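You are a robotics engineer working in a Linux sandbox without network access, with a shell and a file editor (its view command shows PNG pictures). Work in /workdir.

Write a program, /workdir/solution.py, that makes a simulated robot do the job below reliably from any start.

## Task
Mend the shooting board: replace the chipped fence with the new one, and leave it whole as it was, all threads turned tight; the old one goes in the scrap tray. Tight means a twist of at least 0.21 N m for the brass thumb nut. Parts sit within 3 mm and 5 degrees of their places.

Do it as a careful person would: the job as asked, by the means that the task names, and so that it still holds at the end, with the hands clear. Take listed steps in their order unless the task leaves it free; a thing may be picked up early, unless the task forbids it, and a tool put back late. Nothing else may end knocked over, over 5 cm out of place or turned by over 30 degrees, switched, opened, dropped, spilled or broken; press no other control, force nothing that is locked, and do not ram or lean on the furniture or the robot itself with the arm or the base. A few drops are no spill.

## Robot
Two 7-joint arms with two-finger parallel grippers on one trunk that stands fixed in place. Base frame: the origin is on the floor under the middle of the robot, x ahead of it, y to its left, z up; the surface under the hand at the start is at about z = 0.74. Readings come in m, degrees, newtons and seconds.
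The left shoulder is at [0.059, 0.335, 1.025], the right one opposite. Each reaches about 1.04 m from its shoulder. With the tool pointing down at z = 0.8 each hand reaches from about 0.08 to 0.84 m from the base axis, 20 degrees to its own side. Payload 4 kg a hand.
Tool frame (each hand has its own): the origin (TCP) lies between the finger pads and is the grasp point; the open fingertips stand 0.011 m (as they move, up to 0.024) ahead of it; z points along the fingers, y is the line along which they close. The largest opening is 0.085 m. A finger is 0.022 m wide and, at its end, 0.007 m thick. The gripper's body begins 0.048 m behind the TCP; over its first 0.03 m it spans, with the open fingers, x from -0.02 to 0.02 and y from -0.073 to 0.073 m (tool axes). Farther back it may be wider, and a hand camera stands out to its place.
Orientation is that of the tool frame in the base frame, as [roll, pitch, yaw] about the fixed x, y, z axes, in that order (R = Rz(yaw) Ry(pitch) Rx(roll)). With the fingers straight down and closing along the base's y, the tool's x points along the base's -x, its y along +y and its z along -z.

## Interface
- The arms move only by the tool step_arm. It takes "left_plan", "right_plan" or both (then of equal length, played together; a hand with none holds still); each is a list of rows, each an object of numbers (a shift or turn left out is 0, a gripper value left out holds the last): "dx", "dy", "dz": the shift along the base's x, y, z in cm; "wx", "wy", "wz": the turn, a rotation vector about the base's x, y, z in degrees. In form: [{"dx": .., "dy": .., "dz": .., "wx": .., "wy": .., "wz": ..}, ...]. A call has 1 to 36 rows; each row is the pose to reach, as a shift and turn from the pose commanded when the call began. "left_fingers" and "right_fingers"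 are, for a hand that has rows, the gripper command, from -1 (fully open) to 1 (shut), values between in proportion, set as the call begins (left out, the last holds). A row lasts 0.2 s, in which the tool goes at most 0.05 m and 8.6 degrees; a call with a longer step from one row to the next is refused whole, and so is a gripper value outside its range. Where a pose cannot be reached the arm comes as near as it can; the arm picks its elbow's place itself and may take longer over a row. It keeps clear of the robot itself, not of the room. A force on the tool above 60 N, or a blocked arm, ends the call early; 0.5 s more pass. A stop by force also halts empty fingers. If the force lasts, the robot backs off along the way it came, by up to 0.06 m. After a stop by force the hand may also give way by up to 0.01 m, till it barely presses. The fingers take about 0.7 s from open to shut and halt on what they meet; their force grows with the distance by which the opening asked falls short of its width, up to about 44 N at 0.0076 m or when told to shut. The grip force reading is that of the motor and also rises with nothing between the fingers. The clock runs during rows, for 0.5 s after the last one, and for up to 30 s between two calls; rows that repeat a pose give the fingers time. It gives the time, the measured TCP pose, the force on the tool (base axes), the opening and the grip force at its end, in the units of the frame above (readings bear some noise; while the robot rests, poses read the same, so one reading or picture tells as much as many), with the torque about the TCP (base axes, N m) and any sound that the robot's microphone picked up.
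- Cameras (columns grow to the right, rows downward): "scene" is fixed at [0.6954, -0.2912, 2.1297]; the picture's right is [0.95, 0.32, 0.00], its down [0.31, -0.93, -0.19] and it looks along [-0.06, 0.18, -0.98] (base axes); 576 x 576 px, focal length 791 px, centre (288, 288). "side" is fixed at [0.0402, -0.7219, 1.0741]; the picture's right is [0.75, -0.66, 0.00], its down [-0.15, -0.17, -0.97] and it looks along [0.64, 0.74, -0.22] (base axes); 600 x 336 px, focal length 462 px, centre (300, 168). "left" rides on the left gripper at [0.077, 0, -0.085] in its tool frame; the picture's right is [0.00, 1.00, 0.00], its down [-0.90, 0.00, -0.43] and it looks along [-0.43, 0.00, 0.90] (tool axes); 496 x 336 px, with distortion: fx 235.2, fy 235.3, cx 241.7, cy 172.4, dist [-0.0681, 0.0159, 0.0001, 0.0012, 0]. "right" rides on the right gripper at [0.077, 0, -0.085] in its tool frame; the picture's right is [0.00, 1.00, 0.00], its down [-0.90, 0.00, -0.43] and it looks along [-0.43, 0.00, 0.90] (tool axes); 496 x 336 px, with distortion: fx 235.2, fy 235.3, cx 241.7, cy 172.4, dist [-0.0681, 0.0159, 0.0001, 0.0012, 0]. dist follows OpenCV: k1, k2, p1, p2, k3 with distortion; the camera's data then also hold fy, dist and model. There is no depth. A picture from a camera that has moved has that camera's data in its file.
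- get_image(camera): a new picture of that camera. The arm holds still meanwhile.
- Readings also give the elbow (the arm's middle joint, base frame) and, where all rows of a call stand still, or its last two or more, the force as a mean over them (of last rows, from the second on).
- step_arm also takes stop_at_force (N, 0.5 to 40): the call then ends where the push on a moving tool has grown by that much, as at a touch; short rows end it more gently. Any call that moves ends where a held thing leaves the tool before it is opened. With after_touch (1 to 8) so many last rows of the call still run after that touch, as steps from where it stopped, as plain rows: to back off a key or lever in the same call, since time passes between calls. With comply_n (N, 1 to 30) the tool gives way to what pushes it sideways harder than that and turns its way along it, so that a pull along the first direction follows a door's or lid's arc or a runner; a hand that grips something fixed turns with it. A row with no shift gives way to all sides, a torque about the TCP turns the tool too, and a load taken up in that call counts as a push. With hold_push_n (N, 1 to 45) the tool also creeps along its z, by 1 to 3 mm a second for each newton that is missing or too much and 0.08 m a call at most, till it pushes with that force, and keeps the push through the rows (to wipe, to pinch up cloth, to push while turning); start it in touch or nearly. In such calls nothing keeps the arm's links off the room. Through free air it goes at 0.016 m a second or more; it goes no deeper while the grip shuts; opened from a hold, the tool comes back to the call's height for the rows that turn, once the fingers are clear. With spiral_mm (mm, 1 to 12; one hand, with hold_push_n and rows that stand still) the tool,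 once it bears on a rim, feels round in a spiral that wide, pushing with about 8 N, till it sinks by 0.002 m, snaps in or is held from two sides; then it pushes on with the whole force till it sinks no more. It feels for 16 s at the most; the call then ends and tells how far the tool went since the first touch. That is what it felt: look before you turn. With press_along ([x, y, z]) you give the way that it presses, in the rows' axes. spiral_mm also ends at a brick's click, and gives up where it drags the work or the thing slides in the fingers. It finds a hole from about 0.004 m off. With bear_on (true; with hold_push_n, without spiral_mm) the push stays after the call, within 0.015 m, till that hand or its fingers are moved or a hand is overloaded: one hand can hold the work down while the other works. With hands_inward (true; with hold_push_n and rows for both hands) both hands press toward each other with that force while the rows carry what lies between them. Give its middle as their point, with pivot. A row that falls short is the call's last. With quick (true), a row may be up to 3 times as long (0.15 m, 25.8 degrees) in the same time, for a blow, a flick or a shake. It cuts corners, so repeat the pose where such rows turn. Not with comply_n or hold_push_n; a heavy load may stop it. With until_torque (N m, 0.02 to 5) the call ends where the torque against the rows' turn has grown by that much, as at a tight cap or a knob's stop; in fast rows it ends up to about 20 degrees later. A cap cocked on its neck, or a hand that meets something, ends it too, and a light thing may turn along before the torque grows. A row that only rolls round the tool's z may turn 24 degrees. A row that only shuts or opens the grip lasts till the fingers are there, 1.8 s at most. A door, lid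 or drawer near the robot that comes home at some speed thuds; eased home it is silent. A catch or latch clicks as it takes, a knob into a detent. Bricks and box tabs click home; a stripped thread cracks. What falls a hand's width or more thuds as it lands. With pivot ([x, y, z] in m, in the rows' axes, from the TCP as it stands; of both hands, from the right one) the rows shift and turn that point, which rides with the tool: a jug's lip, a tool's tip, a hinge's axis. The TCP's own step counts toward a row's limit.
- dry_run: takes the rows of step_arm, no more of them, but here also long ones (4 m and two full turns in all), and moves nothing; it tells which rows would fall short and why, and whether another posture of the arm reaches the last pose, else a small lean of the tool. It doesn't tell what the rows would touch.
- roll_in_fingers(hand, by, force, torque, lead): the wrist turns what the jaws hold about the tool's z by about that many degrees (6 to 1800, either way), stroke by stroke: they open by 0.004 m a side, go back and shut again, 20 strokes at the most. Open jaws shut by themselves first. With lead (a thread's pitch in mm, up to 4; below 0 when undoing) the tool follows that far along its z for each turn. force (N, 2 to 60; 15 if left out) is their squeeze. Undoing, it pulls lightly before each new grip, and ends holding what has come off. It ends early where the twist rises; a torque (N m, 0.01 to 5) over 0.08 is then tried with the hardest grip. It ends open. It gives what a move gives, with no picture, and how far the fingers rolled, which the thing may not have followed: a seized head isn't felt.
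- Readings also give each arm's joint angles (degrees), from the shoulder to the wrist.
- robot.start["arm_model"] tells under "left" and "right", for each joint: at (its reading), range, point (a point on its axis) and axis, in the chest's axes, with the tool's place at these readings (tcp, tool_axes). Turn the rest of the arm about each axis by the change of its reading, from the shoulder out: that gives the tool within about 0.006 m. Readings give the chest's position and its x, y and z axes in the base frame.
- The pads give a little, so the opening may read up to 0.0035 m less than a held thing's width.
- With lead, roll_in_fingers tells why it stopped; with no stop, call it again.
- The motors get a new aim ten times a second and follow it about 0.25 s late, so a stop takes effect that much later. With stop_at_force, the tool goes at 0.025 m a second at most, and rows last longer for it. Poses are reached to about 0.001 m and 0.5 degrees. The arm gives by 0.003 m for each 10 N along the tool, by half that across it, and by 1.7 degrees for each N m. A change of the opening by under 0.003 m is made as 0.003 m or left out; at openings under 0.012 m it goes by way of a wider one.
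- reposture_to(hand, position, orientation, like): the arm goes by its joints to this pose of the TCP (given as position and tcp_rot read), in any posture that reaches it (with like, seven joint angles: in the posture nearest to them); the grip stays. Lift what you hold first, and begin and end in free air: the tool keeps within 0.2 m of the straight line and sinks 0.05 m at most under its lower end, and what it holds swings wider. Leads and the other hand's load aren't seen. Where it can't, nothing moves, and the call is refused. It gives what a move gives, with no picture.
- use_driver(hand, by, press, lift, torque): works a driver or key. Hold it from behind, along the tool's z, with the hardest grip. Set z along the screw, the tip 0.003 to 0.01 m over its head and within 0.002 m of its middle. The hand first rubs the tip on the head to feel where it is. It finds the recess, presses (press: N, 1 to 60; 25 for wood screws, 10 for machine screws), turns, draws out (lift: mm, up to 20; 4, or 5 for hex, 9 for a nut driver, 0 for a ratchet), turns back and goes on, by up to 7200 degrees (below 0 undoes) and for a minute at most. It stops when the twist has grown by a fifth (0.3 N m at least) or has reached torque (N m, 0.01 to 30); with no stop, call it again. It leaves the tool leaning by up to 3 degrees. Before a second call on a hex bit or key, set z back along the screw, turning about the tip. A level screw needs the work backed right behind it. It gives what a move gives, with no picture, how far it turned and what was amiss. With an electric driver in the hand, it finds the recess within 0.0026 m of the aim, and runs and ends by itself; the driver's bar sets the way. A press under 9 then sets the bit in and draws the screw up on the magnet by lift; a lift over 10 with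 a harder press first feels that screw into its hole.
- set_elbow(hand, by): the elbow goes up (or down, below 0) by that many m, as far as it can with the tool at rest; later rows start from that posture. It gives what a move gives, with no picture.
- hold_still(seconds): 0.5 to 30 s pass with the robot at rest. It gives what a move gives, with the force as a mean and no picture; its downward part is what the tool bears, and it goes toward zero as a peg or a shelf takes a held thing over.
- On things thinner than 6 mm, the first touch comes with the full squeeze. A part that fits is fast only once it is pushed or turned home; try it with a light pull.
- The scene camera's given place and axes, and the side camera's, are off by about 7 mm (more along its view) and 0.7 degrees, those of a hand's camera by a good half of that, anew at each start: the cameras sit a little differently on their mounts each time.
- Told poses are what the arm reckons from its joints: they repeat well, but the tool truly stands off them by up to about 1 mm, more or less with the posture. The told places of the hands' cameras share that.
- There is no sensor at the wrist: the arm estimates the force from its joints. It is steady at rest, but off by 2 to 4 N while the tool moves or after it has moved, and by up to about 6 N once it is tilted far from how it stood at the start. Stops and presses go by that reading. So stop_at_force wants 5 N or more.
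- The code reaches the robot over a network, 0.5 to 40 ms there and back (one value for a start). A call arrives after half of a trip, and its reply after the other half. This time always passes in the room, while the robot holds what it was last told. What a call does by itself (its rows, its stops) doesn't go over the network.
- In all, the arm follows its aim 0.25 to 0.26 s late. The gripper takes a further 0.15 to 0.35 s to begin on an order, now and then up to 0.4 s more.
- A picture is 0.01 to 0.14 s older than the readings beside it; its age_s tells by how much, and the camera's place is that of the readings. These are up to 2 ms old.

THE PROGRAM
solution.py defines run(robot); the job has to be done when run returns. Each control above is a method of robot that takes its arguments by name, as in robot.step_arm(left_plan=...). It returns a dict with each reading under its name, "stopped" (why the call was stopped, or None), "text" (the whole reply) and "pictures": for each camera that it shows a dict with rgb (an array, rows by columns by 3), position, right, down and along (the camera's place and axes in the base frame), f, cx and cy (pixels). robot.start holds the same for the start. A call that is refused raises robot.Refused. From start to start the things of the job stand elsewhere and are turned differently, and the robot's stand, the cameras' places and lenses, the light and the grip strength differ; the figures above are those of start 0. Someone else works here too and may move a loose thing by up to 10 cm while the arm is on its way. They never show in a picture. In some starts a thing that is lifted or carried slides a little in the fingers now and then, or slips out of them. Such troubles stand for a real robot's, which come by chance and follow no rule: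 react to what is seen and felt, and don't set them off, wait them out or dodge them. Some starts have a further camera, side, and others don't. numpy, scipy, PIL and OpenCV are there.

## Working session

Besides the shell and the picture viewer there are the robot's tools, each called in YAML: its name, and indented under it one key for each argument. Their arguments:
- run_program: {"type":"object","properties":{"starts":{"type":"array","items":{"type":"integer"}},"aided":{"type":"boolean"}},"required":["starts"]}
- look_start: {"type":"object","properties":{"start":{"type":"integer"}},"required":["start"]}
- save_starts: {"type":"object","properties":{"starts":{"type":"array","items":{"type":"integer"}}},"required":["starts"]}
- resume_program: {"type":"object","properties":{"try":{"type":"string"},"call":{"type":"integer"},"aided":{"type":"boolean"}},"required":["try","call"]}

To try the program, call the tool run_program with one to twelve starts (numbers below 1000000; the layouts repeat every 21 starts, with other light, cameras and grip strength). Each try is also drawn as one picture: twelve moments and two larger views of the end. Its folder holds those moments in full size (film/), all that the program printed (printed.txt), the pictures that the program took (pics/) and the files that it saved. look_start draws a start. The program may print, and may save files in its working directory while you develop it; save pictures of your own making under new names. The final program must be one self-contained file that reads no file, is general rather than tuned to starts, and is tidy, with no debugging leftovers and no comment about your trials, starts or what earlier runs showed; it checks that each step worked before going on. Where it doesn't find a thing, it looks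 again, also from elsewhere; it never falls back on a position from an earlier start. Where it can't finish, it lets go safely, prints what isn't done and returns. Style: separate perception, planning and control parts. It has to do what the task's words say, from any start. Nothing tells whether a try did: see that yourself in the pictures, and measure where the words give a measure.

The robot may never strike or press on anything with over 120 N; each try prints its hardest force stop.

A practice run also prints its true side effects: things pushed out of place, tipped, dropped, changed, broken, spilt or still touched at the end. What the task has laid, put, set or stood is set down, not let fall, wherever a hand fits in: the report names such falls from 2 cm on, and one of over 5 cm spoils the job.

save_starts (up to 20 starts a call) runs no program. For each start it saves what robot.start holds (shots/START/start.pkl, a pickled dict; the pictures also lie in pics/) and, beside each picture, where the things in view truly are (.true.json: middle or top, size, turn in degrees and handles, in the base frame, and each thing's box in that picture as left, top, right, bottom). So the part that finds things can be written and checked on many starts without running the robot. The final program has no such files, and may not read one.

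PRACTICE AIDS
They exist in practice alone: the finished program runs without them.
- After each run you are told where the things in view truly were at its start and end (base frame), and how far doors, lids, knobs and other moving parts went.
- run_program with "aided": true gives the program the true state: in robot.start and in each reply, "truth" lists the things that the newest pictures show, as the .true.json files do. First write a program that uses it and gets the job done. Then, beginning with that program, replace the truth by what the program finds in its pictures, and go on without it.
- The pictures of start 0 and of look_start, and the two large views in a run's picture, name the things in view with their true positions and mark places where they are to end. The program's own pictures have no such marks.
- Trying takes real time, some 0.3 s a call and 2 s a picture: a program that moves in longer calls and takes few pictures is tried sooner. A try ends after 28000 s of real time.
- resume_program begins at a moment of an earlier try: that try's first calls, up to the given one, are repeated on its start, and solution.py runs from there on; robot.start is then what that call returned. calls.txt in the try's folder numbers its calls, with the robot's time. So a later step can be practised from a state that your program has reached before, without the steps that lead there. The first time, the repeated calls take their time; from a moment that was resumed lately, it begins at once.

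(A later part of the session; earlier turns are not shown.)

```bash
cd /workdir; cat src/p1_geometry.py src/p2_perception.py | head -c 29000
```

```text
"""Mend a shooting board: swap its chipped fence for the new one and tighten the thumb nuts again.

The file has five parts: geometry, perception (pictures to poses), planning (poses to hand paths),
control (hand paths to robot calls) and the job itself. Lengths are in metres, angles in degrees.
"""
import contextlib
import functools
import itertools

import cv2
import numpy as np
from scipy.optimize import least_squares
from scipy.spatial import ConvexHull
from scipy.spatial.transform import Rotation

# ======================================================================================================
# Geometry
# ======================================================================================================
# A pose is a 4 x 4 matrix. A thing's frame lies in the middle of its underside, z up, x along a fence.

TABLE_Z = 0.74
UP = np.array([0.0, 0.0, 1.0])


def pose(position=(0, 0, 0), rotation=None):
    matrix = np.eye(4)
    matrix[:3, 3] = position
    if rotation is not None:
        matrix[:3, :3] = rotation.as_matrix()
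    return matrix


def spin(axis, angle):
    return pose(rotation=Rotation.from_euler(axis, angle, degrees=True))


def level(x, y, z, yaw=0.0):
    return pose((x, y, z)) @ spin("z", yaw)


def inverse(frame):
    return np.linalg.inv(frame)


def place_of(frame):
    return frame[:3, 3].copy()


def tilt_of(frame):
    return np.degrees(np.arccos(np.clip(frame[2, 2], -1, 1)))


def bearing(direction):
    return np.degrees(np.arctan2(direction[1], direction[0]))


def yaw_of(frame):
    return bearing(frame[:, 0])


def wrap(angle, period=360.0):
    return (angle + period / 2) % period - period / 2


def transform(frame, points):
    return np.asarray(points) @ frame[:3, :3].T + frame[:3, 3]


def difference(frame, origin):
    """Shift and rotation vector, in base axes, that lead from origin to frame."""
    turn = Rotation.from_matrix(frame[:3, :3] @ origin[:3, :3].T).as_rotvec(degrees=True)
    return np.concatenate([frame[:3, 3] - origin[:3, 3], turn])


def is_near(frame, other, distance, angle=180):
    step = difference(frame, other)
    return np.linalg.norm(step[:3]) < distance and np.linalg.norm(step[3:]) <= angle


def displaced(frame, step):
    """The frame after a shift and a turn about its own origin, both in base axes."""
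    moved = frame.copy()
    moved[:3, 3] += step[:3]
    if len(step) == 6:
        moved[:3, :3] = Rotation.from_rotvec(step[3:], degrees=True).as_matrix() @ frame[:3, :3]
    return moved


def raised(frame, height):
    return displaced(frame, UP * height)


def rectangle(x0, x1, y0, y1):
    return np.array([[x0, y0], [x1, y0], [x1, y1], [x0, y1]])


def oblong(length, width):
    return rectangle(-length / 2, length / 2, -width / 2, width / 2)


def circle(radius, centre=(0, 0), corners=24):
    angles = np.linspace(0, 2 * np.pi, corners, endpoint=False)
    return np.column_stack([np.cos(angles), np.sin(angles)]) * radius + centre


def turned_about(frame, point, rotation):
    """A frame with this rotation in which a point, given in the frame's own axes, stays where it is."""
    return pose(transform(frame, point)) @ rotation @ pose(-np.asarray(point))


def pivot_of(start, end, angle):
    """The point, seen from above, about which a turn by angle leads from one pose to the other."""
    turn = spin("z", angle)[:2, :2]
    return np.linalg.solve(np.eye(2) - turn, end[:2, 3] - turn @ start[:2, 3])


def half_planes(polygon):
    """Outward normals and offsets of the sides of a counter-clockwise convex polygon."""
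    outward = (np.roll(polygon, -1, axis=0) - polygon)[:, ::-1] * (1, -1)
    outward /= np.linalg.norm(outward, axis=1)[:, None]
    return outward, (outward * polygon).sum(axis=1)


class Slab:
    """An upright convex prism. One without a colour is a bore or a mark, of which only the rims show.

    weight is how much its edges count when it is looked for in a picture.
    """

    def __init__(self, polygon, bottom, top, colour=None, weight=1.0):
        self.polygon, self.bottom, self.top, self.colour, self.weight = polygon, bottom, top, colour, weight
        self.corners = np.array([(*corner, z) for z in (bottom, top) for corner in polygon])
        outward, offsets = half_planes(polygon)
        self.normals = np.vstack([np.column_stack([outward, np.zeros(len(outward))]), UP, -UP])
        self.offsets = np.concatenate([offsets, [top, -bottom]])

    def edges(self):
        """Each edge's start and run, the normals of the two faces that meet in it and their runs from it."""
        count, rise = len(self.polygon), UP * (self.top - self.bottom)
        feet, breadth = self.corners[:count], np.ptp(self.polygon, axis=0).min()
        for index, foot in enumerate(feet):
            run, side = feet[(index + 1) % count] - foot, self.normals[index]
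            for start, cap, wall in ((foot, -UP, rise), (foot + rise, UP, -rise)):
                yield start, run, (cap, side if self.colour else cap), (-side * breadth, wall)
            if self.colour:
                yield foot, rise, (self.normals[(index - 1) % count], side), (feet[index - 1] - foot, run)

    def blocks(self, eye, points, margin):
        """Which lines of sight from eye to points pass through the slab, grown by margin."""
        rate = (points - eye) @ self.normals.T
        rate[np.abs(rate) < 1e-12] = 1e-12
        crossing = (self.offsets + margin - self.normals @ eye) / rate
        enter = np.where(rate < 0, crossing, 0.0).max(axis=1)
        leave = np.where(rate > 0, crossing, 1.0).min(axis=1)
        return np.maximum(enter, 0.0) < np.minimum(leave, 1.0)


class Shape:
    """Slabs, with points sampled along their edges."""

    def __init__(self, slabs, spacing):
        self.solids = [slab for slab in slabs if slab.colour]
        self.corners = np.vstack([slab.corners for slab in self.solids])
        samples = []
        for slab in slabs:
            for start, run, faces, spans in slab.edges():
                length = np.linalg.norm(run)
                count = max(1, round(length / spacing))
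                samples += [(start + run * (index + 0.5) / count, run / length, faces, spans, slab.weight,
                             slab.colour or "") for index in range(count)]
        self.points, self.tangents, self.faces, self.spans, self.weights, self.colours = map(np.array, zip(*samples))
        self.sharp = (self.faces[:, 0] * self.faces[:, 1]).sum(axis=1) < 0.5
        self.rounded = ~self.sharp & (self.colours != "")

    def blocks(self, frame, eye, points, margin):
        to_local = inverse(frame)
        eye, points = transform(to_local, eye), transform(to_local, points)
        return np.any([slab.blocks(eye, points, margin) for slab in self.solids], axis=0)


class Terrain:
    """The heights of the table and of things on it, given as (kind, pose) pairs, as seen from above."""

    def __init__(self, things):
        self.plateaus = []
        for kind, frame in things:
            for slab in kind.shape.solids:
                corners = transform(frame, slab.corners)
                flat = np.unique(corners[:, :2].round(4), axis=0)
                outline = flat[ConvexHull(flat).vertices]
                self.plateaus.append((flat.min(axis=0), flat.max(axis=0), *half_planes(outline), corners[:, 2].max()))

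    def heights(self, points, margin=0.0):
        """The greatest height within margin of each point."""
        flat, heights = np.asarray(points)[:, :2], np.full(len(points), TABLE_Z)
        for low, high, outward, offsets, top in self.plateaus:
            near = np.flatnonzero(((flat > low - margin) & (flat < high + margin)).all(axis=1))
            near = near[(flat[near] @ outward.T < offsets + margin).all(axis=1)]
            heights[near] = np.maximum(heights[near], top)
        return heights

    def rise_for(self, points, margin):
        """How far points must rise to be above everything within margin; negative if they are."""
        return (self.heights(points, margin) - points[:, 2]).max()


# ======================================================================================================
# Perception
# ======================================================================================================

# Surfaces as log brightness, log red/green and log green/blue, each less that of the table top.
PALETTE = {
    "table": (0.0, 0.0, 0.0),
    "wood": (0.75, 0.165, 0.34),
    "white": (1.05, 0.02, 0.06),
    "pale": (1.05, 0.08, 0.20),
    "grey": (0.25, 0.07, 0.14),
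    "brown": (0.0, 0.30, 0.25),
    "brass": (0.4, 0.23, 0.72),
    "red": (0.1, 0.85, 0.07),
}
GLARING = ("wood", "white", "pale", "brass")    # bright or shiny enough to be overexposed
GAMMA = 2.2
PALETTE_SPREAD = np.array([0.4, 0.05, 0.07])
WORK_AREA = ((0.15, 1.05), (-0.75, 0.6))
STUD_SPAN = 0.10
STUD_LINE = (0.03, -0.07)    # the middle between the studs, in the board's frame
STUD_TOP = 0.082
BOARD_TOP = 0.032
TRAY_FLOOR = 0.006
PITCH = 0.00125
COLLAR = 0.006               # height of the narrow collar under a thumb nut's head
NUT_TILTS = (0, 46, 90, 180)    # a nut rests upright, on collar and rim, on its rim or upside down


class Kind:
    """A kind of thing: its size and shape, and the turn after which it looks the same (0 if round).

    falls are the attitudes, besides the upright one, in which it is looked for after a fall.
    """

    def __init__(self, name, size, slabs, period, falls=(), middle=None, spacing=0.004):
        self.name, self.period, self.falls = name, period, falls
        self.length, self.width, self.height = size
        self.middle = UP * (middle or self.height / 2)
        self.shape = Shape(slabs, spacing)

    def resting(self, x, y, z, attitude):
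        """The pose in this attitude with its middle over (x, y) and its lowest point at z."""
        frame = pose((x, y, 0)) @ attitude @ pose(-self.middle)
        return raised(frame, z - self.lowest_z(frame))

    def lowest_z(self, frame):
        return transform(frame, self.shape.corners)[:, 2].min()


def drilled_block(name, size, colour):
    holes = [Slab(circle(0.0046, (x, 0), 16), 0, size[2]) for x in (-STUD_SPAN / 2, STUD_SPAN / 2)]
    falls = [spin("y", pitch) @ spin("x", roll) for pitch in (0, -12, 12, -25, 25) for roll in (0, 90, -35, 35)]
    return Kind(name, size, [Slab(oblong(*size[:2]), 0, size[2], colour)] + holes, 180, falls[1:], spacing=0.003)


def thumb_nut():
    slabs = [Slab(circle(0.0149), COLLAR, 0.017, "brass"), Slab(circle(0.009, corners=16), 0, COLLAR, "brass", 0.6),
             Slab(circle(0.0044, corners=16), 0, 0.017)]
    falls = [spin("y", 180)] + [spin("z", yaw) @ spin("y", tilt)
                                for tilt in NUT_TILTS[1:3] for yaw in range(0, 360, 30)]
    return Kind("thumb nut", (0.0293, 0.0293, 0.017), slabs, 0, falls, middle=0.0115)


def shooting_board():
    runway = Slab(rectangle(-0.12, -0.06, -0.165, 0.165), 0, 0.02, "white", 0.1)
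    deck = Slab(rectangle(-0.06, 0.12, -0.165, 0.165), 0, BOARD_TOP, "wood")
    studs = [Slab(circle(0.004, np.add(STUD_LINE, (x, 0)), 8), BOARD_TOP, STUD_TOP, "grey", 0)
             for x in (-STUD_SPAN / 2, STUD_SPAN / 2)]
    screws = [Slab(circle(0.004, (x, y), 10), BOARD_TOP, BOARD_TOP, weight=0.5)
              for x in (-0.04, 0.10) for y in (-0.145, 0.145)]
    return Kind("shooting board", (0.24, 0.33, BOARD_TOP), [runway, deck, *studs, *screws], 360)


def scrap_tray():
    walls = [oblong(0.23, 0.007) + (0, side * 0.0565) for side in (-1, 1)]
    walls += [oblong(0.007, 0.106) + (side * 0.1115, 0) for side in (-1, 1)]
    floor = Slab(oblong(0.23, 0.12), 0, TRAY_FLOOR, "red", 0.1)
    return Kind("scrap tray", (0.23, 0.12, 0.032), [floor] + [Slab(wall, 0, 0.032, "red") for wall in walls], 180)


BOARD, TRAY, NUT = shooting_board(), scrap_tray(), thumb_nut()
OLD_FENCE = drilled_block("chipped fence", (0.178, 0.038, 0.024), "grey")
NEW_FENCE = drilled_block("new fence", (0.178, 0.038, 0.024), "pale")
BAR = drilled_block("clamping bar", (0.144, 0.026, 0.014), "brown")


def fingertip(opening):
    """How far the fingertips stand ahead of the TCP; they swing forward as they close."""
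    return np.sqrt(0.0573 ** 2 - (opening / 2 - 0.0054) ** 2) - 0.0328


def finger_slabs(opening):
    """Generous boxes round both fingers, in the tool frame."""
    gap, tip = opening / 2, fingertip(opening)
    slabs = []
    for depth, inner, outer, back, front in ((0.011, gap, gap + 0.008, tip - 0.038, tip),
                                             (0.008, gap + 0.004, gap + 0.019, -0.06, tip - 0.014),
                                             (0.019, gap / 2 + 0.005, gap + 0.013, -0.08, tip - 0.042),
                                             (0.014, gap, gap + 0.036, -0.06, tip - 0.047),
                                             (0.014, gap, 0.075, -0.09, tip - 0.058)):
        slabs += [Slab(rectangle(-depth, depth, inner, outer), back, front),
                  Slab(rectangle(-depth, depth, -outer, -inner), back, front)]
    return slabs


def coolest_dim_tone(tones):
    """The tone of the table top, which is dim and cooler in colour than anything on it."""
    dim = tones[(tones[..., 0] > np.log(35)) & (tones[..., 0] < np.log(110))]
    if not len(dim):
        return np.array([np.log(60), 0, 0])
    warmth = dim[:, 1] + dim[:, 2]
    return np.median(dim[warmth < np.percentile(warmth, 15) + 0.1], axis=0)


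class View:
    """A picture and its camera. For a hand's camera, tool and opening tell where the fingers are.

    Colours are judged against the table's; where the picture shows too little of it, against table_tone.
    """

    def __init__(self, picture, mount=np.eye(4), tool=None, opening=None, table_tone=None):
        self.rgb = picture["rgb"].astype(np.float32)
        self.told = pose(picture["position"])
        axes = np.column_stack([picture["right"], picture["down"], picture["along"]])
        self.told[:3, :3] = Rotation.from_matrix(axes).as_matrix()
        self.camera = self.told @ mount
        self.focal = np.array([picture["f"], picture.get("fy", picture["f"])])
        self.centre = np.array([picture["cx"], picture["cy"]]) - 0.5
        self.distortion = picture.get("dist", (0, 0, 0, 0, 0))
        self.tool, self.opening = tool, opening
        red, green, blue = np.moveaxis((self.rgb / 255) ** GAMMA, 2, 0)    # blur moves no edge in linear light
        self.opponent = np.dstack([(red + green + blue) / 3, red - green, (red + green) / 2 - blue])
        smooth = cv2.GaussianBlur(self.rgb, (0, 0), 1.0) + 4
        tones = np.log(np.dstack([smooth.mean(axis=2), smooth[..., 0] / smooth[..., 1],
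                                  smooth[..., 1] / smooth[..., 2]]))
        self.table_tone = coolest_dim_tone(tones)
        if table_tone is not None and (self.table_tone - table_tone)[1:].sum() > 0.06:
            self.table_tone = table_tone
        errors = np.array([(tones - self.table_tone - tone) / PALETTE_SPREAD for tone in PALETTE.values()])
        glare = (smooth.max(axis=2) > 245) & np.isin(list(PALETTE), GLARING)[:, None, None]
        errors[glare] = np.maximum(errors[glare], 0) * (0, 1, 1)    # glare only ever takes colour away
        misfits = (errors ** 2).sum(axis=3)
        self.masks = dict(zip(PALETTE, misfits - misfits.min(axis=0) < 1.0))

    def project(self, points):
        local = transform(inverse(self.camera), points)
        depth = np.maximum(local[:, 2], 1e-3)
        x, y = np.clip(local[:, 0] / depth, -2, 2), np.clip(local[:, 1] / depth, -2, 2)
        k1, k2, p1, p2, k3 = self.distortion
        r2 = x * x + y * y
        radial = 1 + r2 * (k1 + r2 * (k2 + r2 * k3))
        return np.column_stack([x * radial + 2 * p1 * x * y + p2 * (r2 + 2 * x * x),
                                y * radial + 2 * p2 * x * y + p1 * (r2 + 2 * y * y)]) * self.focal + self.centre

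    def sees(self, points, others=(), border=4):
        """Which points lie in the picture, hidden neither by the fingers nor by others, (kind, pose) pairs."""
        pixels, eye = self.project(points), place_of(self.camera)
        seen = np.all((pixels > border) & (pixels < np.array(self.rgb.shape[1::-1]) - 1 - border), axis=1)
        if self.tool is not None and seen.any():
            to_tool = inverse(self.tool)
            local = transform(to_tool, points[seen])
            seen[seen] = ~np.any([slab.blocks(transform(to_tool, eye), local, 0.001)
                                  for slab in finger_slabs(self.opening)], axis=0)
        for kind, frame in others:
            seen &= ~kind.shape.blocks(frame, eye, points, 0.0015)
        return seen

    def colour_at(self, points, colour, others=()):
        """For each point 1 if it has the colour, -1 if it has another, 0 if it cannot be seen."""
        seen = self.sees(points, others, border=1)
        column, row = np.rint(self.project(points[seen])).astype(int).T
        votes = np.zeros(len(points), np.float32)
        votes[seen] = 2.0 * self.masks[colour][row, column] - 1
        return votes

    def edge_offsets(self, pixels, normals, darkening, reach):
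        """Distance along each normal to the likeliest edge within reach pixels; NaN where there is none.

        Where darkening is set, only edges count that get darker along the normal.
        """
        steps = np.arange(-reach - 2, reach + 2.01, 0.5)
        tangents = normals[:, ::-1] * (1, -1)
        profiles = 0
        for aside in (-1, 0, 1):
            grid = ((pixels + aside * tangents)[:, None] + steps[:, None] * normals[:, None]).astype(np.float32)
            profiles = profiles + cv2.remap(self.opponent, grid[..., 0], grid[..., 1], cv2.INTER_CUBIC,
                                            borderMode=cv2.BORDER_REPLICATE) / 3
        slope = (profiles[:, 3:-1] + profiles[:, 4:] - profiles[:, 1:-3] - profiles[:, :-4]) / 3
        to_grey_levels = 255 / GAMMA * np.maximum(profiles[..., 0].mean(axis=1), 0.005) ** (1 / GAMMA - 1)
        strength = np.linalg.norm(slope, axis=2) * to_grey_levels[:, None]
        strength[darkening[:, None] & (slope[..., 0] > 0)] = 0
        before, here, after = strength[:, :-2], strength[:, 1:-1], strength[:, 2:]
        steps = steps[3:-3]
        merit = np.where((here > before) & (here >= after) & (here > 3.0),
                         np.sqrt(here) * np.exp(-(steps / reach) ** 2), 0)
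        rows, best = np.arange(len(pixels)), merit.argmax(axis=1)
        before, here, after = before[rows, best], here[rows, best], after[rows, best]
        offsets = steps[best] + 0.25 * (after - before) / np.maximum(2 * here - before - after, 1e-6)
        return np.where(merit[rows, best] > 0, offsets, np.nan)


class Fit:
    """A fitted pose and its covariance, with the shares of its lengthwise and crosswise outline that lie on
    edges, of its lit faces that have the thing's colour and of its surroundings that have it too."""

    def __init__(self, frame, covariance=np.eye(6), supports=(0.0,), colour=0.0, spill=0.0):
        self.frame, self.covariance, self.colour, self.spill = frame, covariance, colour, spill
        self.support, self.lengthwise_support = min(supports), supports[0]
        self.good = self.support > (0.6 if colour > 0.5 else 0.8)
        self.merit = self.support + 0.5 * (colour - spill)


class Outline:
    """The edge points of a thing that a camera sees, with their pixels, image normals and weights.

    At creases, which shiny brass has not, a shaded face lies beyond the edge along the normal.
    """

    def __init__(self, view, kind, frame, others):
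        shape, eye = kind.shape, place_of(view.camera)
        facing = np.einsum("nfk,nk->nf", shape.faces, transform(inverse(frame), eye) - shape.points) > 0
        keep = facing.any(axis=1) & ~(shape.rounded & facing.all(axis=1)) & (shape.weights > 0)
        points = transform(frame, shape.points[keep])
        keep[keep] = view.sees(points, others) & ~shape.blocks(frame, eye, points, -0.0003)
        facing, sharp, spans = facing[keep], shape.sharp[keep], shape.spans[keep] @ frame[:3, :3].T
        self.points = transform(frame, shape.points[keep])
        self.pixels = view.project(self.points)
        tangents = view.project(self.points + 1e-4 * shape.tangents[keep] @ frame[:3, :3].T) - self.pixels
        normals = tangents[:, ::-1] * (-1, 1) / np.maximum(np.linalg.norm(tangents, axis=1), 1e-9)[:, None]
        breadths = np.column_stack([((view.project(self.points + spans[:, face]) - self.pixels) * normals).sum(axis=1)
                                    for face in (0, 1)])
        upness = shape.faces[keep] @ frame[2, :3]
        lit = facing & (upness > 0.4)
        blurred = sharp & (facing & (np.abs(breadths) > 0.4) & (np.abs(breadths) < 3)).any(axis=1)
        self.weights = shape.weights[keep] * np.where(lit.any(axis=1), 1, 0.3) * np.where(blurred, 0.1, 1)
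        self.creases = facing.all(axis=1) & (np.ptp(upness, axis=1) > 0.6) & (np.abs(breadths) >= 3).all(axis=1) \
            & (shape.colours[keep] != "brass")
        shaded = breadths[np.arange(len(breadths)), upness.argmin(axis=1)]
        self.normals = normals * np.where(shaded < 0, -1, 1)[:, None]
        self.lengthwise = np.abs(shape.tangents[keep, 0]) > 0.7
        self._kind, self._frame, self._keep, self._lit = kind, frame, keep, lit & sharp[:, None]

    def colour_shares(self, view, others):
        """The shares of the lit faces and of the background next to them that have the thing's colours."""
        shape, frame, eye = self._kind.shape, self._frame, place_of(view.camera)
        rows, faces = np.nonzero(self._lit)
        index = np.flatnonzero(self._keep)[rows]
        inside = transform(frame, shape.points[index] + 0.15 * shape.spans[index, faces])
        beside = transform(frame, shape.points[index] + 0.004 * shape.faces[index, 1 - faces])
        free = ~shape.blocks(frame, eye, eye + 2 * (beside - eye), 0.002)
        shares = []
        for spots, colours in ((inside, shape.colours[index]), (beside[free], shape.colours[index][free])):
            votes = np.concatenate([[]] + [view.colour_at(spots[colours == colour], colour, others)
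                                           for colour in set(colours)])
            shares.append((votes > 0).sum() / max((votes != 0).sum(), 4))
        return shares


def fit_pose(view, kind, guess, spread, others=(), reaches=(10, 7, 5, 3, 2, 2)):
    """Move a thing from guess until its outline lies on the picture's edges.

    spread is how far the guess may be off: along and about the thing's own x, y and z.
    """
    axes = np.kron(np.eye(2), guess[:3, :3].T)
    prior = axes.T @ np.diag(1 / np.square(spread)) @ axes
    frame = guess
    for reach in reaches:
        outline = Outline(view, kind, frame, others)
        points, weights = outline.points, outline.weights
        if len(points) < 12:
            return Fit(frame)
        offsets = view.edge_offsets(outline.pixels, outline.normals, outline.creases, reach)
        found, offsets = np.isfinite(offsets), np.nan_to_num(offsets)
        pull = np.column_stack([((view.project(points + 1e-5 * axis) - outline.pixels) * outline.normals).sum(axis=1)
                                for axis in np.eye(3)]) / 1e-5
        jacobian = np.hstack([pull, np.radians(np.cross(points - place_of(frame), pull))])
        step, strayed = np.zeros(6), difference(frame, guess)
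        for scale in (reach / 2, reach / 4, reach / 6):
            trust = found * weights / (1 + ((offsets - jacobian @ step) / scale) ** 2) ** 2 / (reach / 3) ** 2
            covariance = np.linalg.inv(jacobian.T @ (trust[:, None] * jacobian) + prior)
            step = covariance @ (jacobian.T @ (trust * offsets) - prior @ strayed)
        frame = displaced(frame, step)
    on_edge = found & (np.abs(offsets - jacobian @ step) < 0.9)
    groups = (outline.lengthwise, ~outline.lengthwise) if kind.period else (weights > 0,)
    supports = [weights[on_edge & group].sum() / max(weights[group].sum(), 6.0) for group in groups]
    return Fit(frame, covariance, supports, *outline.colour_shares(view, others))


def best_fit(fits):
    return max(fits, key=lambda fit: fit.merit, default=Fit(None))


def in_line_with_its_like(view, kind, points, others):
    """Which points are seen in line with another thing of the same size, which is not to be taken for this one."""
    eye, in_line = place_of(view.camera), np.zeros(len(points), bool)
    for other, frame in others:
        if other.length == kind.length:
            in_line |= other.shape.blocks(frame, eye, 2 * points - eye, 0.002)
    return in_line


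def likely_places(view, kind, top, others, count=3):
    """Positions and yaws, best first, where the colours at this height match a thing seen from above."""
    cell = 0.004 if kind.width > 0.1 else 0.002
    xs, ys = np.arange(*WORK_AREA[0], cell), np.arange(*WORK_AREA[1], cell)
    grid = np.stack(np.meshgrid(xs, ys, [top], indexing="ij"), axis=-1).reshape(-1, 3)
    slabs = [slab for slab in kind.shape.solids if slab.weight > 0]
    votes = {}
    for colour in {slab.colour for slab in slabs}:
        vote = view.colour_at(grid, colour)
        vote[vote > 0] *= ~in_line_with_its_like(view, kind, grid[vote > 0], others)
        votes[colour] = vote.reshape(len(xs), len(ys))
    half = int(np.hypot(kind.length, kind.width) / 2 / cell) + 6
    best, best_yaw = np.full((len(xs), len(ys)), -np.inf), np.zeros((len(xs), len(ys)))
    for yaw in np.arange(0, max(kind.period, 1), 5.0):
        score = 0
        for colour, vote in votes.items():
            inside = np.zeros((2 * half + 1, 2 * half + 1), np.uint8)
            for slab in slabs:
                corners = slab.polygon @ spin("z", yaw)[:2, :2].T / cell + half
                if slab.colour == colour:
                    cv2.fillConvexPoly(inside, np.rint(corners[:, ::-1] * 16).astype(np.int32), 1, shift=4)
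            around = cv2.dilate(inside, np.ones((9, 9), np.uint8)) - inside
            kernel = (inside / inside.sum() - 0.5 * around / around.sum()).astype(np.float32)
            score = score + cv2.filter2D(vote, -1, kernel, borderType=cv2.BORDER_CONSTANT) / len(votes)
        best_yaw[score > best] = yaw
        best = np.maximum(best, score)
    places = []
    while len(places) < count and best.max() > max(0.1, 0.6 * places[0][2] if places else 0):
        i, j = np.unravel_index(best.argmax(), best.shape)
        places.append((np.array([xs[i], ys[j], top]), best_yaw[i, j], best.max()))
        best[np.hypot(*np.meshgrid(xs - xs[i], ys - ys[j], indexing="ij")) < max(kind.width, kind.length / 2)] = 0
    return [place[:2] for place in places]


def resting_like(kind, frame, eye, terrain):
    """The pose of rest that looks most like this one from eye. On a stud or a brink the height stays as seen."""
    if kind is NUT:
        tilt = min(NUT_TILTS, key=lambda rest: abs(rest - tilt_of(frame)))
        attitude = spin("z", bearing(frame[:, 2])) @ spin("y", tilt)
    else:
        attitude = spin("z", yaw_of(frame)) @ spin("x", 90 * (abs(frame[2, 1]) > abs(frame[2, 2])))
    middle, rest = transform(frame, kind.middle), turned_about(frame, kind.middle, attitude)
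    low, high = (terrain.heights([middle], margin)[0] for margin in (-0.005, 0.003))
    return displaced(rest, (middle - eye) / (middle - eye)[2] * (low - kind.lowest_z(rest)) * (low == high))


def settled(view, kind, fit, others):
    """The fit made again for a part at rest on what is under it, unless the part is seen to be propped up."""
    if not kind.falls:
        return fit
    eye, terrain = place_of(view.camera), Terrain(others)
    guess = resting_like(kind, fit.frame, eye, terrain)
    rest = fit_pose(view, kind, guess, np.repeat([0.002, 0.5], 3), others, reaches=(5, 3, 2, 2))
    sunk = transform(fit.frame, kind.middle)[2] < transform(guess, kind.middle)[2] - 0.004
    if sunk or rest.merit > fit.merit - 0.12:
        rest.frame = resting_like(kind, rest.frame, eye, terrain)
        return rest
    if kind is not NUT and fit.frame[2, 2] < 0:    # a block is the same either way up
        fit.frame = fit.frame @ pose(kind.middle) @ spin("x", 180) @ pose(-kind.middle)
    return fit


def discover(view, kind, others, hints=()):
    """Search a picture for a thing, however it may lie: where its colour shows, and at the places of hints.

    Returns the best fit.
    """
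    eye, terrain = place_of(view.camera), Terrain(others)

    def is_plausible(fit):
        middle = transform(fit.frame, [kind.middle])
        buried = kind.falls and terrain.rise_for(middle, -0.004) > 0.008
        return fit.colour > 0.3 and not buried and not in_line_with_its_like(view, kind, middle, others)[0]

    turn = 15 if kind is NUT else 6 if kind.falls else 1
    spread = (0.008, 0.008, 0.008, turn, turn, max(turn, 4))
    spots = [(*transform(hint, kind.middle)[:2], kind.lowest_z(hint), yaw_of(hint)) for hint in hints]
    for point, yaw in likely_places(view, kind, TABLE_Z + kind
```

```bash
cd /workdir; cat src/p1_geometry.py src/p2_perception.py | tail -c +29001; cat src/p3_planning.py
```

```text
.height + 0.015 * bool(kind.falls), others):
        for height in (0, BOARD_TOP, 0.056, STUD_TOP)[:4 if kind.falls else 1]:
            x, y, _ = eye + (point - eye) * (TABLE_Z + height + kind.height - eye[2]) / (point[2] - eye[2])
            if terrain.heights([(x, y)], kind.length / 2)[0] > TABLE_Z + height - 0.015:
                spots.append((x, y, TABLE_Z + height, yaw))
    fits = []
    for attitudes in ([np.eye(4)], kind.falls):
        guesses = [kind.resting(x, y, z, spin("z", yaw) @ attitude) for x, y, z, yaw in spots for attitude in attitudes]
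        trials = [(fit_pose(view, kind, guess, spread, others), guess) for guess in guesses]
        trials.sort(key=lambda trial: -trial[0].lengthwise_support)
        fits += [fit for fit, _ in trials]
        fits += [fit_pose(view, kind, guess @ pose((share * kind.length, 0, 0)), spread, others)
                 for _, guess in trials[:3] for share in (-0.08, -0.04, 0.04, 0.08)]
        best = best_fit(filter(is_plausible, fits))
        if best.support > 0.9 and best.colour > 0.8:
            break
    return best if best.frame is None else settled(view, kind, best, others)


def calibrate_mount(views, fits):
    """How a hand's camera really sits, from the board's fitted pose in views from several sides.

    Returns the correction to the camera's told pose, the board's pose and the largest misfit left.
    """
    noise = np.diag(np.repeat([0.0005, 0.1], 3) ** 2)
    sightings = [(view.told, inverse(view.camera) @ fit.frame, np.linalg.cholesky(9 * fit.covariance + noise))
                 for view, fit in zip(views, fits)]

    def unpack(values):
        return displaced(np.eye(4), values[:6]), level(values[6], values[7], TABLE_Z, values[8])

    def misfits(values):
        mount, board = unpack(values)
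        errors = [np.linalg.solve(spread, difference(told @ mount @ seen, board)) for told, seen, spread in sightings]
        return np.concatenate(errors + [values[:6] / np.repeat([0.005, 0.5], 3)])

    first = best_fit(fits).frame
    start = np.concatenate([np.zeros(6), first[:2, 3], [yaw_of(first)]])
    result = least_squares(misfits, start, x_scale=[0.001] * 3 + [0.1] * 3 + [0.001, 0.001, 0.1], loss="soft_l1",
                           f_scale=2)
    return *unpack(result.x), np.abs(result.fun[:-6]).max()


# ======================================================================================================
# Planning
# ======================================================================================================
# A hand's heading is the direction of its camera side. It is kept near the direction away from the
# shoulder, where the last joint has room both ways. Leaning tips the fingers toward the heading, which
# brings the wrist back within reach. A grip is the tool's pose in the frame of what it holds.

CLEAR_Z = TABLE_Z + 0.107    # nothing on the board stands higher
GRIP_DEPTH = 0.016           # from the TCP to the middle of what the pads touch
GRIP_SINK = 0.009            # how far the fingertips reach below a thing's middle, where there is room
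LEANS = (0, 8, 15, 25, -20, 40, 55, 68)


def tool_pose(point, heading, lean=0.0):
    """The tool pointing down with its grip at point."""
    return level(*point, heading) @ spin("y", -lean) @ spin("x", 180) @ pose((0, 0, -GRIP_DEPTH))


def heading_of(tool):
    return bearing(tool[:, 1]) + 90


def tool_round(point, heading, lean, width, sink=GRIP_SINK):
    """The tool pose with the pads on both sides of a point and their lowest corner sink below it."""
    reach = (fingertip(width) - GRIP_DEPTH) * np.cos(np.radians(lean)) + 0.011 * np.sin(np.radians(abs(lean)))
    return tool_pose(point + UP * (reach - sink), heading, lean)


@functools.lru_cache(maxsize=None)
def _hand_points(millimetres):
    body = [Slab(oblong(0.04, 0.146), -0.078, -0.048), Slab(oblong(0.08, 0.1), -0.14, -0.078),
            Slab(oblong(0.1, 0.1), -0.3, -0.14), Slab(rectangle(0.04, 0.1, -0.045, 0.045), -0.11, -0.07)]
    grids = []
    for slabs, spacing in ((finger_slabs(millimetres / 1000), 0.008), (body[:1], 0.01), (body[1:], 0.025)):
        for slab in slabs:
            ticks = [np.linspace(low, high, int(np.ceil((high - low) / spacing)) + 1)
                     for low, high in zip(slab.corners.min(axis=0), slab.corners.max(axis=0))]
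            grids.append(np.stack(np.meshgrid(*ticks), axis=-1).reshape(-1, 3))
    return np.vstack(grids)


def hand_points(*openings):
    """Points that fill the fingers at these openings, the gripper's body and its camera, in the tool frame."""
    return np.vstack([_hand_points(round(opening * 1000)) for opening in openings])


class Arm:
    """What one arm can reach."""

    def __init__(self, start, name):
        model = start["arm_model"][name]
        chest = pose(start["chest position"])
        chest[:3, :3] = np.array(start["chest axes"]).T
        self.shoulder, elbow, wrist = transform(chest, model["point"])[[1, 3, 5]]
        self.span = np.linalg.norm(elbow - self.shoulder) + np.linalg.norm(wrist - elbow) - 0.02
        self.wrist_to_tcp = np.linalg.norm(transform(chest, model["tcp"]) - wrist)
        self.roll_sign = -np.sign(np.dot(model["axis"][6], model["tool_axes"][2]))

    def reaches(self, tool):
        wrist = transform(tool, (0, 0, -self.wrist_to_tcp))
        across = max(0.0, 0.15 - wrist[1] * np.sign(self.shoulder[1]))    # the trunk is in the way there
        return wrist[0] > 0.15 + min(0.8 * across, 0.2) and 0.3 < np.linalg.norm(wrist - self.shoulder) <= self.span

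    def can_work(self, tool):
        """Whether the arm can come down to this pose with room to spare in its last joint."""
        return abs(self.twist(tool)) < 155 and self.reaches(tool) and self.reaches(raised(tool, 0.06))

    def within_reach(self, tool):
        """The tool pose, leant toward the shoulder as far as is needed to reach it with room to rise."""
        axis = spin("z", self.azimuth(tool))[:3, 1]
        leant = (displaced(tool, np.concatenate([np.zeros(3), -angle * axis])) for angle in range(40))
        return next((other for other in leant if self.reaches(raised(other, 0.04))), tool)

    def azimuth(self, frame):
        return bearing(place_of(frame) - self.shoulder)

    def twist(self, tool):
        """How far the hand is turned from the direction away from the shoulder."""
        return wrap(heading_of(tool) - self.azimuth(tool))

    def handiest(self, kind, frame, grip):
        """Of the poses in which a thing looks the same as at frame, the one that twists the wrist least."""
        twist = self.twist(frame @ grip)
        period = kind.period or (0 if abs(frame[2, 2]) > 0.99 else 360)
        turn = spin("z", (wrap(twist, period) if period else 0.0) - twist)
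        return turned_about(frame, kind.middle, turn @ pose(-place_of(frame)) @ frame)

    def viewpoint(self, kind, frame, distance):
        """A tool pose that points at a thing from this distance, or from as near as the arm gets."""
        azimuth = self.azimuth(frame)
        along = azimuth + wrap(yaw_of(frame) - azimuth, 180) if kind.period else azimuth
        stances = [(along, lean, 0) for lean in (0, 8, 15, 25)] + [(azimuth, lean, 0) for lean in (15, 25, 40)]
        stances += [(azimuth, 55, farther) for farther in (0, 0.05, 0.1, 0.2)]
        tools = (tool_pose(transform(frame, kind.middle), heading, lean) @ pose((0, 0, -distance - farther))
                 for heading, lean, farther in stances)
        return next((tool for tool in tools if self.reaches(tool)), None)

    def strokes_for(self, frame):
        """The lean and grip for turning a nut at this pose, and how far the hand can swing either way."""
        for lean in (0, 15, 25):
            grip = tool_round(NUT.middle, 0, lean, NUT.width)
            middle = self.handiest(NUT, frame, grip)
            swings = [swing for swing in range(45, 121, 5)
                      if self.reaches(raised(middle, 0.01) @ spin("z", swing) @ grip)]
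            if swings and self.can_work(middle @ grip):
                return lean, grip, max(swings)
        return None


def has_room(arm, tool, width, terrain, margin=0.002, gap=0.002):
    """Whether a hand that holds something this wide can come down to within gap of this pose and let go there."""
    return arm.can_work(tool) and terrain.rise_for(transform(tool, hand_points(width + 0.01)), margin) < gap


def tool_to_place(arm, kind, frame, grip, width, terrain, gap=0.002):
    """A tool pose that sets a held thing down at this pose or at one that looks the same; None if there is none."""
    tools = (place @ grip for place in (arm.handiest(kind, frame, grip), frame))
    return next((tool for tool in tools if has_room(arm, tool, width, terrain, gap=gap)), None)


class Grasp:
    """A way to take a thing: the tool's pose and lean, and the grip it gives once the thing is squeezed to frame.

    The fingers come down with opening, meet the thing at span and end at width.
    """

    def __init__(self, tool, lean, openings, frame, awkwardness):
        self.tool, self.lean, self.awkwardness = tool, lean, awkwardness
        self.opening, self.span, self.width = openings
        self.grip = inverse(frame) @ tool


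def sides_to_grip(arm, kind, frame):
    """Headings with which the fingers close on a thing's sides, each with its pose and width once squeezed."""
    if kind is NUT and abs(frame[2, 2]) > 0.99:
        tilt = spin("y", 0 if frame[2, 2] > 0 else 180)
        return [(heading, turned_about(frame, kind.middle, spin("z", heading) @ tilt), kind.width)
                for heading in arm.azimuth(frame) + np.arange(-120, 121, 15)]
    heading, width = bearing(frame[:, 2]), kind.width
    if kind is not NUT:
        heading, pitch, roll = Rotation.from_matrix(frame[:3, :3]).as_euler("ZYX", degrees=True)
        roll = round(roll / 90) * 90
        frame = turned_about(frame, kind.middle, spin("z", heading) @ spin("y", pitch) @ spin("x", roll))
        width = kind.height if roll % 180 else kind.width
    return [(heading, frame, width), (heading + 180, frame, width)]


def grasps(arm, kind, frame, terrain):
    """The ways in which a thing can be taken where it lies. Deep, upright grips about its middle are handiest.

    A block on its side is taken higher up, so that the fingers stay off the table when it is leant over.
    """
    shares, leans = ((0, 0.12, -0.12), LEANS) if kind is NUT else ((0, 0.12, -0.12, 0.27, -0.27), LEANS[:-1])
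    for (slack, cramp), share, lean, (heading, squeezed, width) in itertools.product(
            ((0.018, 0), (0.008, 2)), shares, leans, sides_to_grip(arm, kind, frame)):
        point = transform(squeezed, kind.middle + (share * kind.length, 0, 0)) + UP * (kind.width - width) / 2
        tool = tool_round(point, heading, lean, width)
        if arm.can_work(tool):
            span = np.ptp(transform(frame, kind.shape.corners) @ tool[:3, 1])
            rise = max(0.0, terrain.rise_for(transform(tool, hand_points(span + slack, width)), 0.0015) + 0.0025)
            if rise <= GRIP_SINK:
                awkwardness = abs(arm.twist(tool)) / 70 + abs(share) * 12 + abs(lean) / 20 + rise / 0.002 + cramp
                yield Grasp(raised(tool, rise), lean, (span + slack, span, width), squeezed, awkwardness)


def better_attitudes(kind, frame):
    """Attitudes in which to set a thing down, best first, so that it is no worse off than at frame.

    A nut comes upright by quarter turns. A block on its side is leant over until it falls flat.
    """
    if kind is NUT:
        return [spin("y", tilt) for tilt in (0, 90, 180) if tilt < tilt_of(frame) + 50]
    return [spin("x", roll + flip) for roll in (0, 25, -25, 50, -50) for flip in (0, 180)]


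def free_spots(kind, terrain, board, wish):
    """Level poses on the deck or on the table before it, nearest to a point first, with room around them."""
    offsets = np.mgrid[-30:31, -40:41].reshape(2, -1).T * 0.015
    footing = np.column_stack([oblong(max(0.8 * kind.length, 0.05), 0.05), np.zeros(4)])
    for x, y in wish[:2] + offsets[np.argsort(np.linalg.norm(offsets, axis=1))]:
        z = terrain.heights([(x, y)])[0]
        spot = level(x, y, z, yaw_of(board))
        if 0.29 < x - kind.length / 2 and x + kind.length / 2 < board[0, 3] + 0.13 and abs(y - board[1, 3]) < 0.42 \
                and min(z - TABLE_Z, abs(z - TABLE_Z - BOARD_TOP)) < 0.003 \
                and terrain.heights(transform(spot, footing)).min() > z - 0.002 \
                and terrain.rise_for(transform(spot, kind.shape.points), 0.02) < 0.002:
            yield spot


def turning_spots(arm, terrain, spots):
    """Those spots, each with a heading, at which the hand can lean far enough to give a nut a quarter turn."""
    for spot in spots:
        for twist in (60, 90, 30, -60):
            station = level(*place_of(spot), arm.azimuth(spot) + twist)
            if all(has_room(arm, station @ tool_round(UP * 0.014, 0, lean, NUT.width), 0.045, terrain, 0.02)
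                   for lean in (-20, 70, 25)):
                yield station
                break


def drag_for(arm, kind, frame, terrain):
    """A tool pose with the shut fingers on a thing's top, and a shift that takes it to where it can be gripped."""
    top = np.append(transform(frame, kind.middle)[:2], transform(frame, kind.shape.corners)[:, 2].max())
    headings = [heading for heading, _, _ in sides_to_grip(arm, kind, frame)] + [arm.azimuth(frame)]
    tools = (tool_round(top, heading, lean, 0, 0) for lean in (0, 15, 25, 40, 55) for heading in headings)
    tool = next((tool for tool in tools if has_room(arm, tool, -0.01, terrain, 0.001)), None)
    for distance, angle in itertools.product((0.04, 0.08, 0.2), range(0, 360, 30)) if tool is not None else ():
        shift = spin("z", arm.azimuth(frame) + 180 + angle)[:3, 0] * distance
        way = [displaced(frame, shift * share) for share in (0.2, 0.6, 1)]
        if all(abs(terrain.rise_for(transform(place, kind.shape.points), -0.002)) < 0.006 for place in way) \
                and all(any(grasps(arm, kind, place, terrain)) for place in way[1:]):
            return tool, shift
    return None


def straight_path(start, goal, step=0.04, turn_step=8.0, swing=None):
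    """Tool poses along a line; swing is the change of heading where the short way round is not meant."""
    if swing is None:
        swing = wrap(heading_of(goal) - heading_of(start))
    rest = difference(displaced(goal, [0, 0, 0, 0, 0, -swing]), start)
    rows = int(np.ceil(max(np.linalg.norm(rest[:3]) / step,
                           (abs(swing) + np.linalg.norm(rest[3:])) / turn_step, 1)))
    return [displaced(displaced(start, rest * share), [0, 0, 0, 0, 0, swing * share])
            for share in np.arange(1, rows + 1) / rows]


def arched_path(stations, needs, sag):
    """Tool poses that follow stations, rising in steps to the heights that these need and sinking after them.

    With sag they keep as low as the lower end; without, no lower than the stations.
    """
    needs = np.maximum(needs, min(stations[0][2, 3], stations[-1][2, 3]))
    needs = np.minimum(np.maximum.accumulate(needs), np.maximum.accumulate(needs[::-1])[::-1])
    path = [stations[0]]
    for before, after, need in zip(stations, stations[1:], np.maximum(needs[:-1], needs[1:])):
        corner, end = (raised(tool, need - tool[2, 3]) if sag or need > tool[2, 3] else tool
                       for tool in (before, after))
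        if abs(corner[2, 3] - path[-1][2, 3]) > 0.005:
            path += straight_path(path[-1], corner, 0.02)
        path += straight_path(path[-1], end, 0.045, 8.4)
    return path[1:]


def screw_path(start, centre, angle, rise=0.0, turn_step=8.0):
    """Tool poses that turn by angle about the upright through centre, rising evenly."""
    rows = max(1, int(np.ceil(abs(angle) / turn_step)))
    return [level(centre[0], centre[1], rise * share, angle * share) @ pose((-centre[0], -centre[1], 0)) @ start
            for share in np.arange(1, rows + 1) / rows]


def spiral_path(start, radius, pitch=0.0005, step=0.0007):
    """Tool poses in a widening spiral at one height, with small twists, to find holes by feel."""
    path = []
    for row in range(1, int(np.pi * radius ** 2 / pitch / step) + 2):
        angle = np.sqrt(4 * np.pi * row * step / pitch)
        size = pitch * angle / (2 * np.pi)
        twist = np.degrees(size / STUD_SPAN) * np.sin(row)
        path.append(displaced(start, np.array([size * np.cos(angle), size * np.sin(angle), 0, 0, 0, twist])))
    return path + [start]
```

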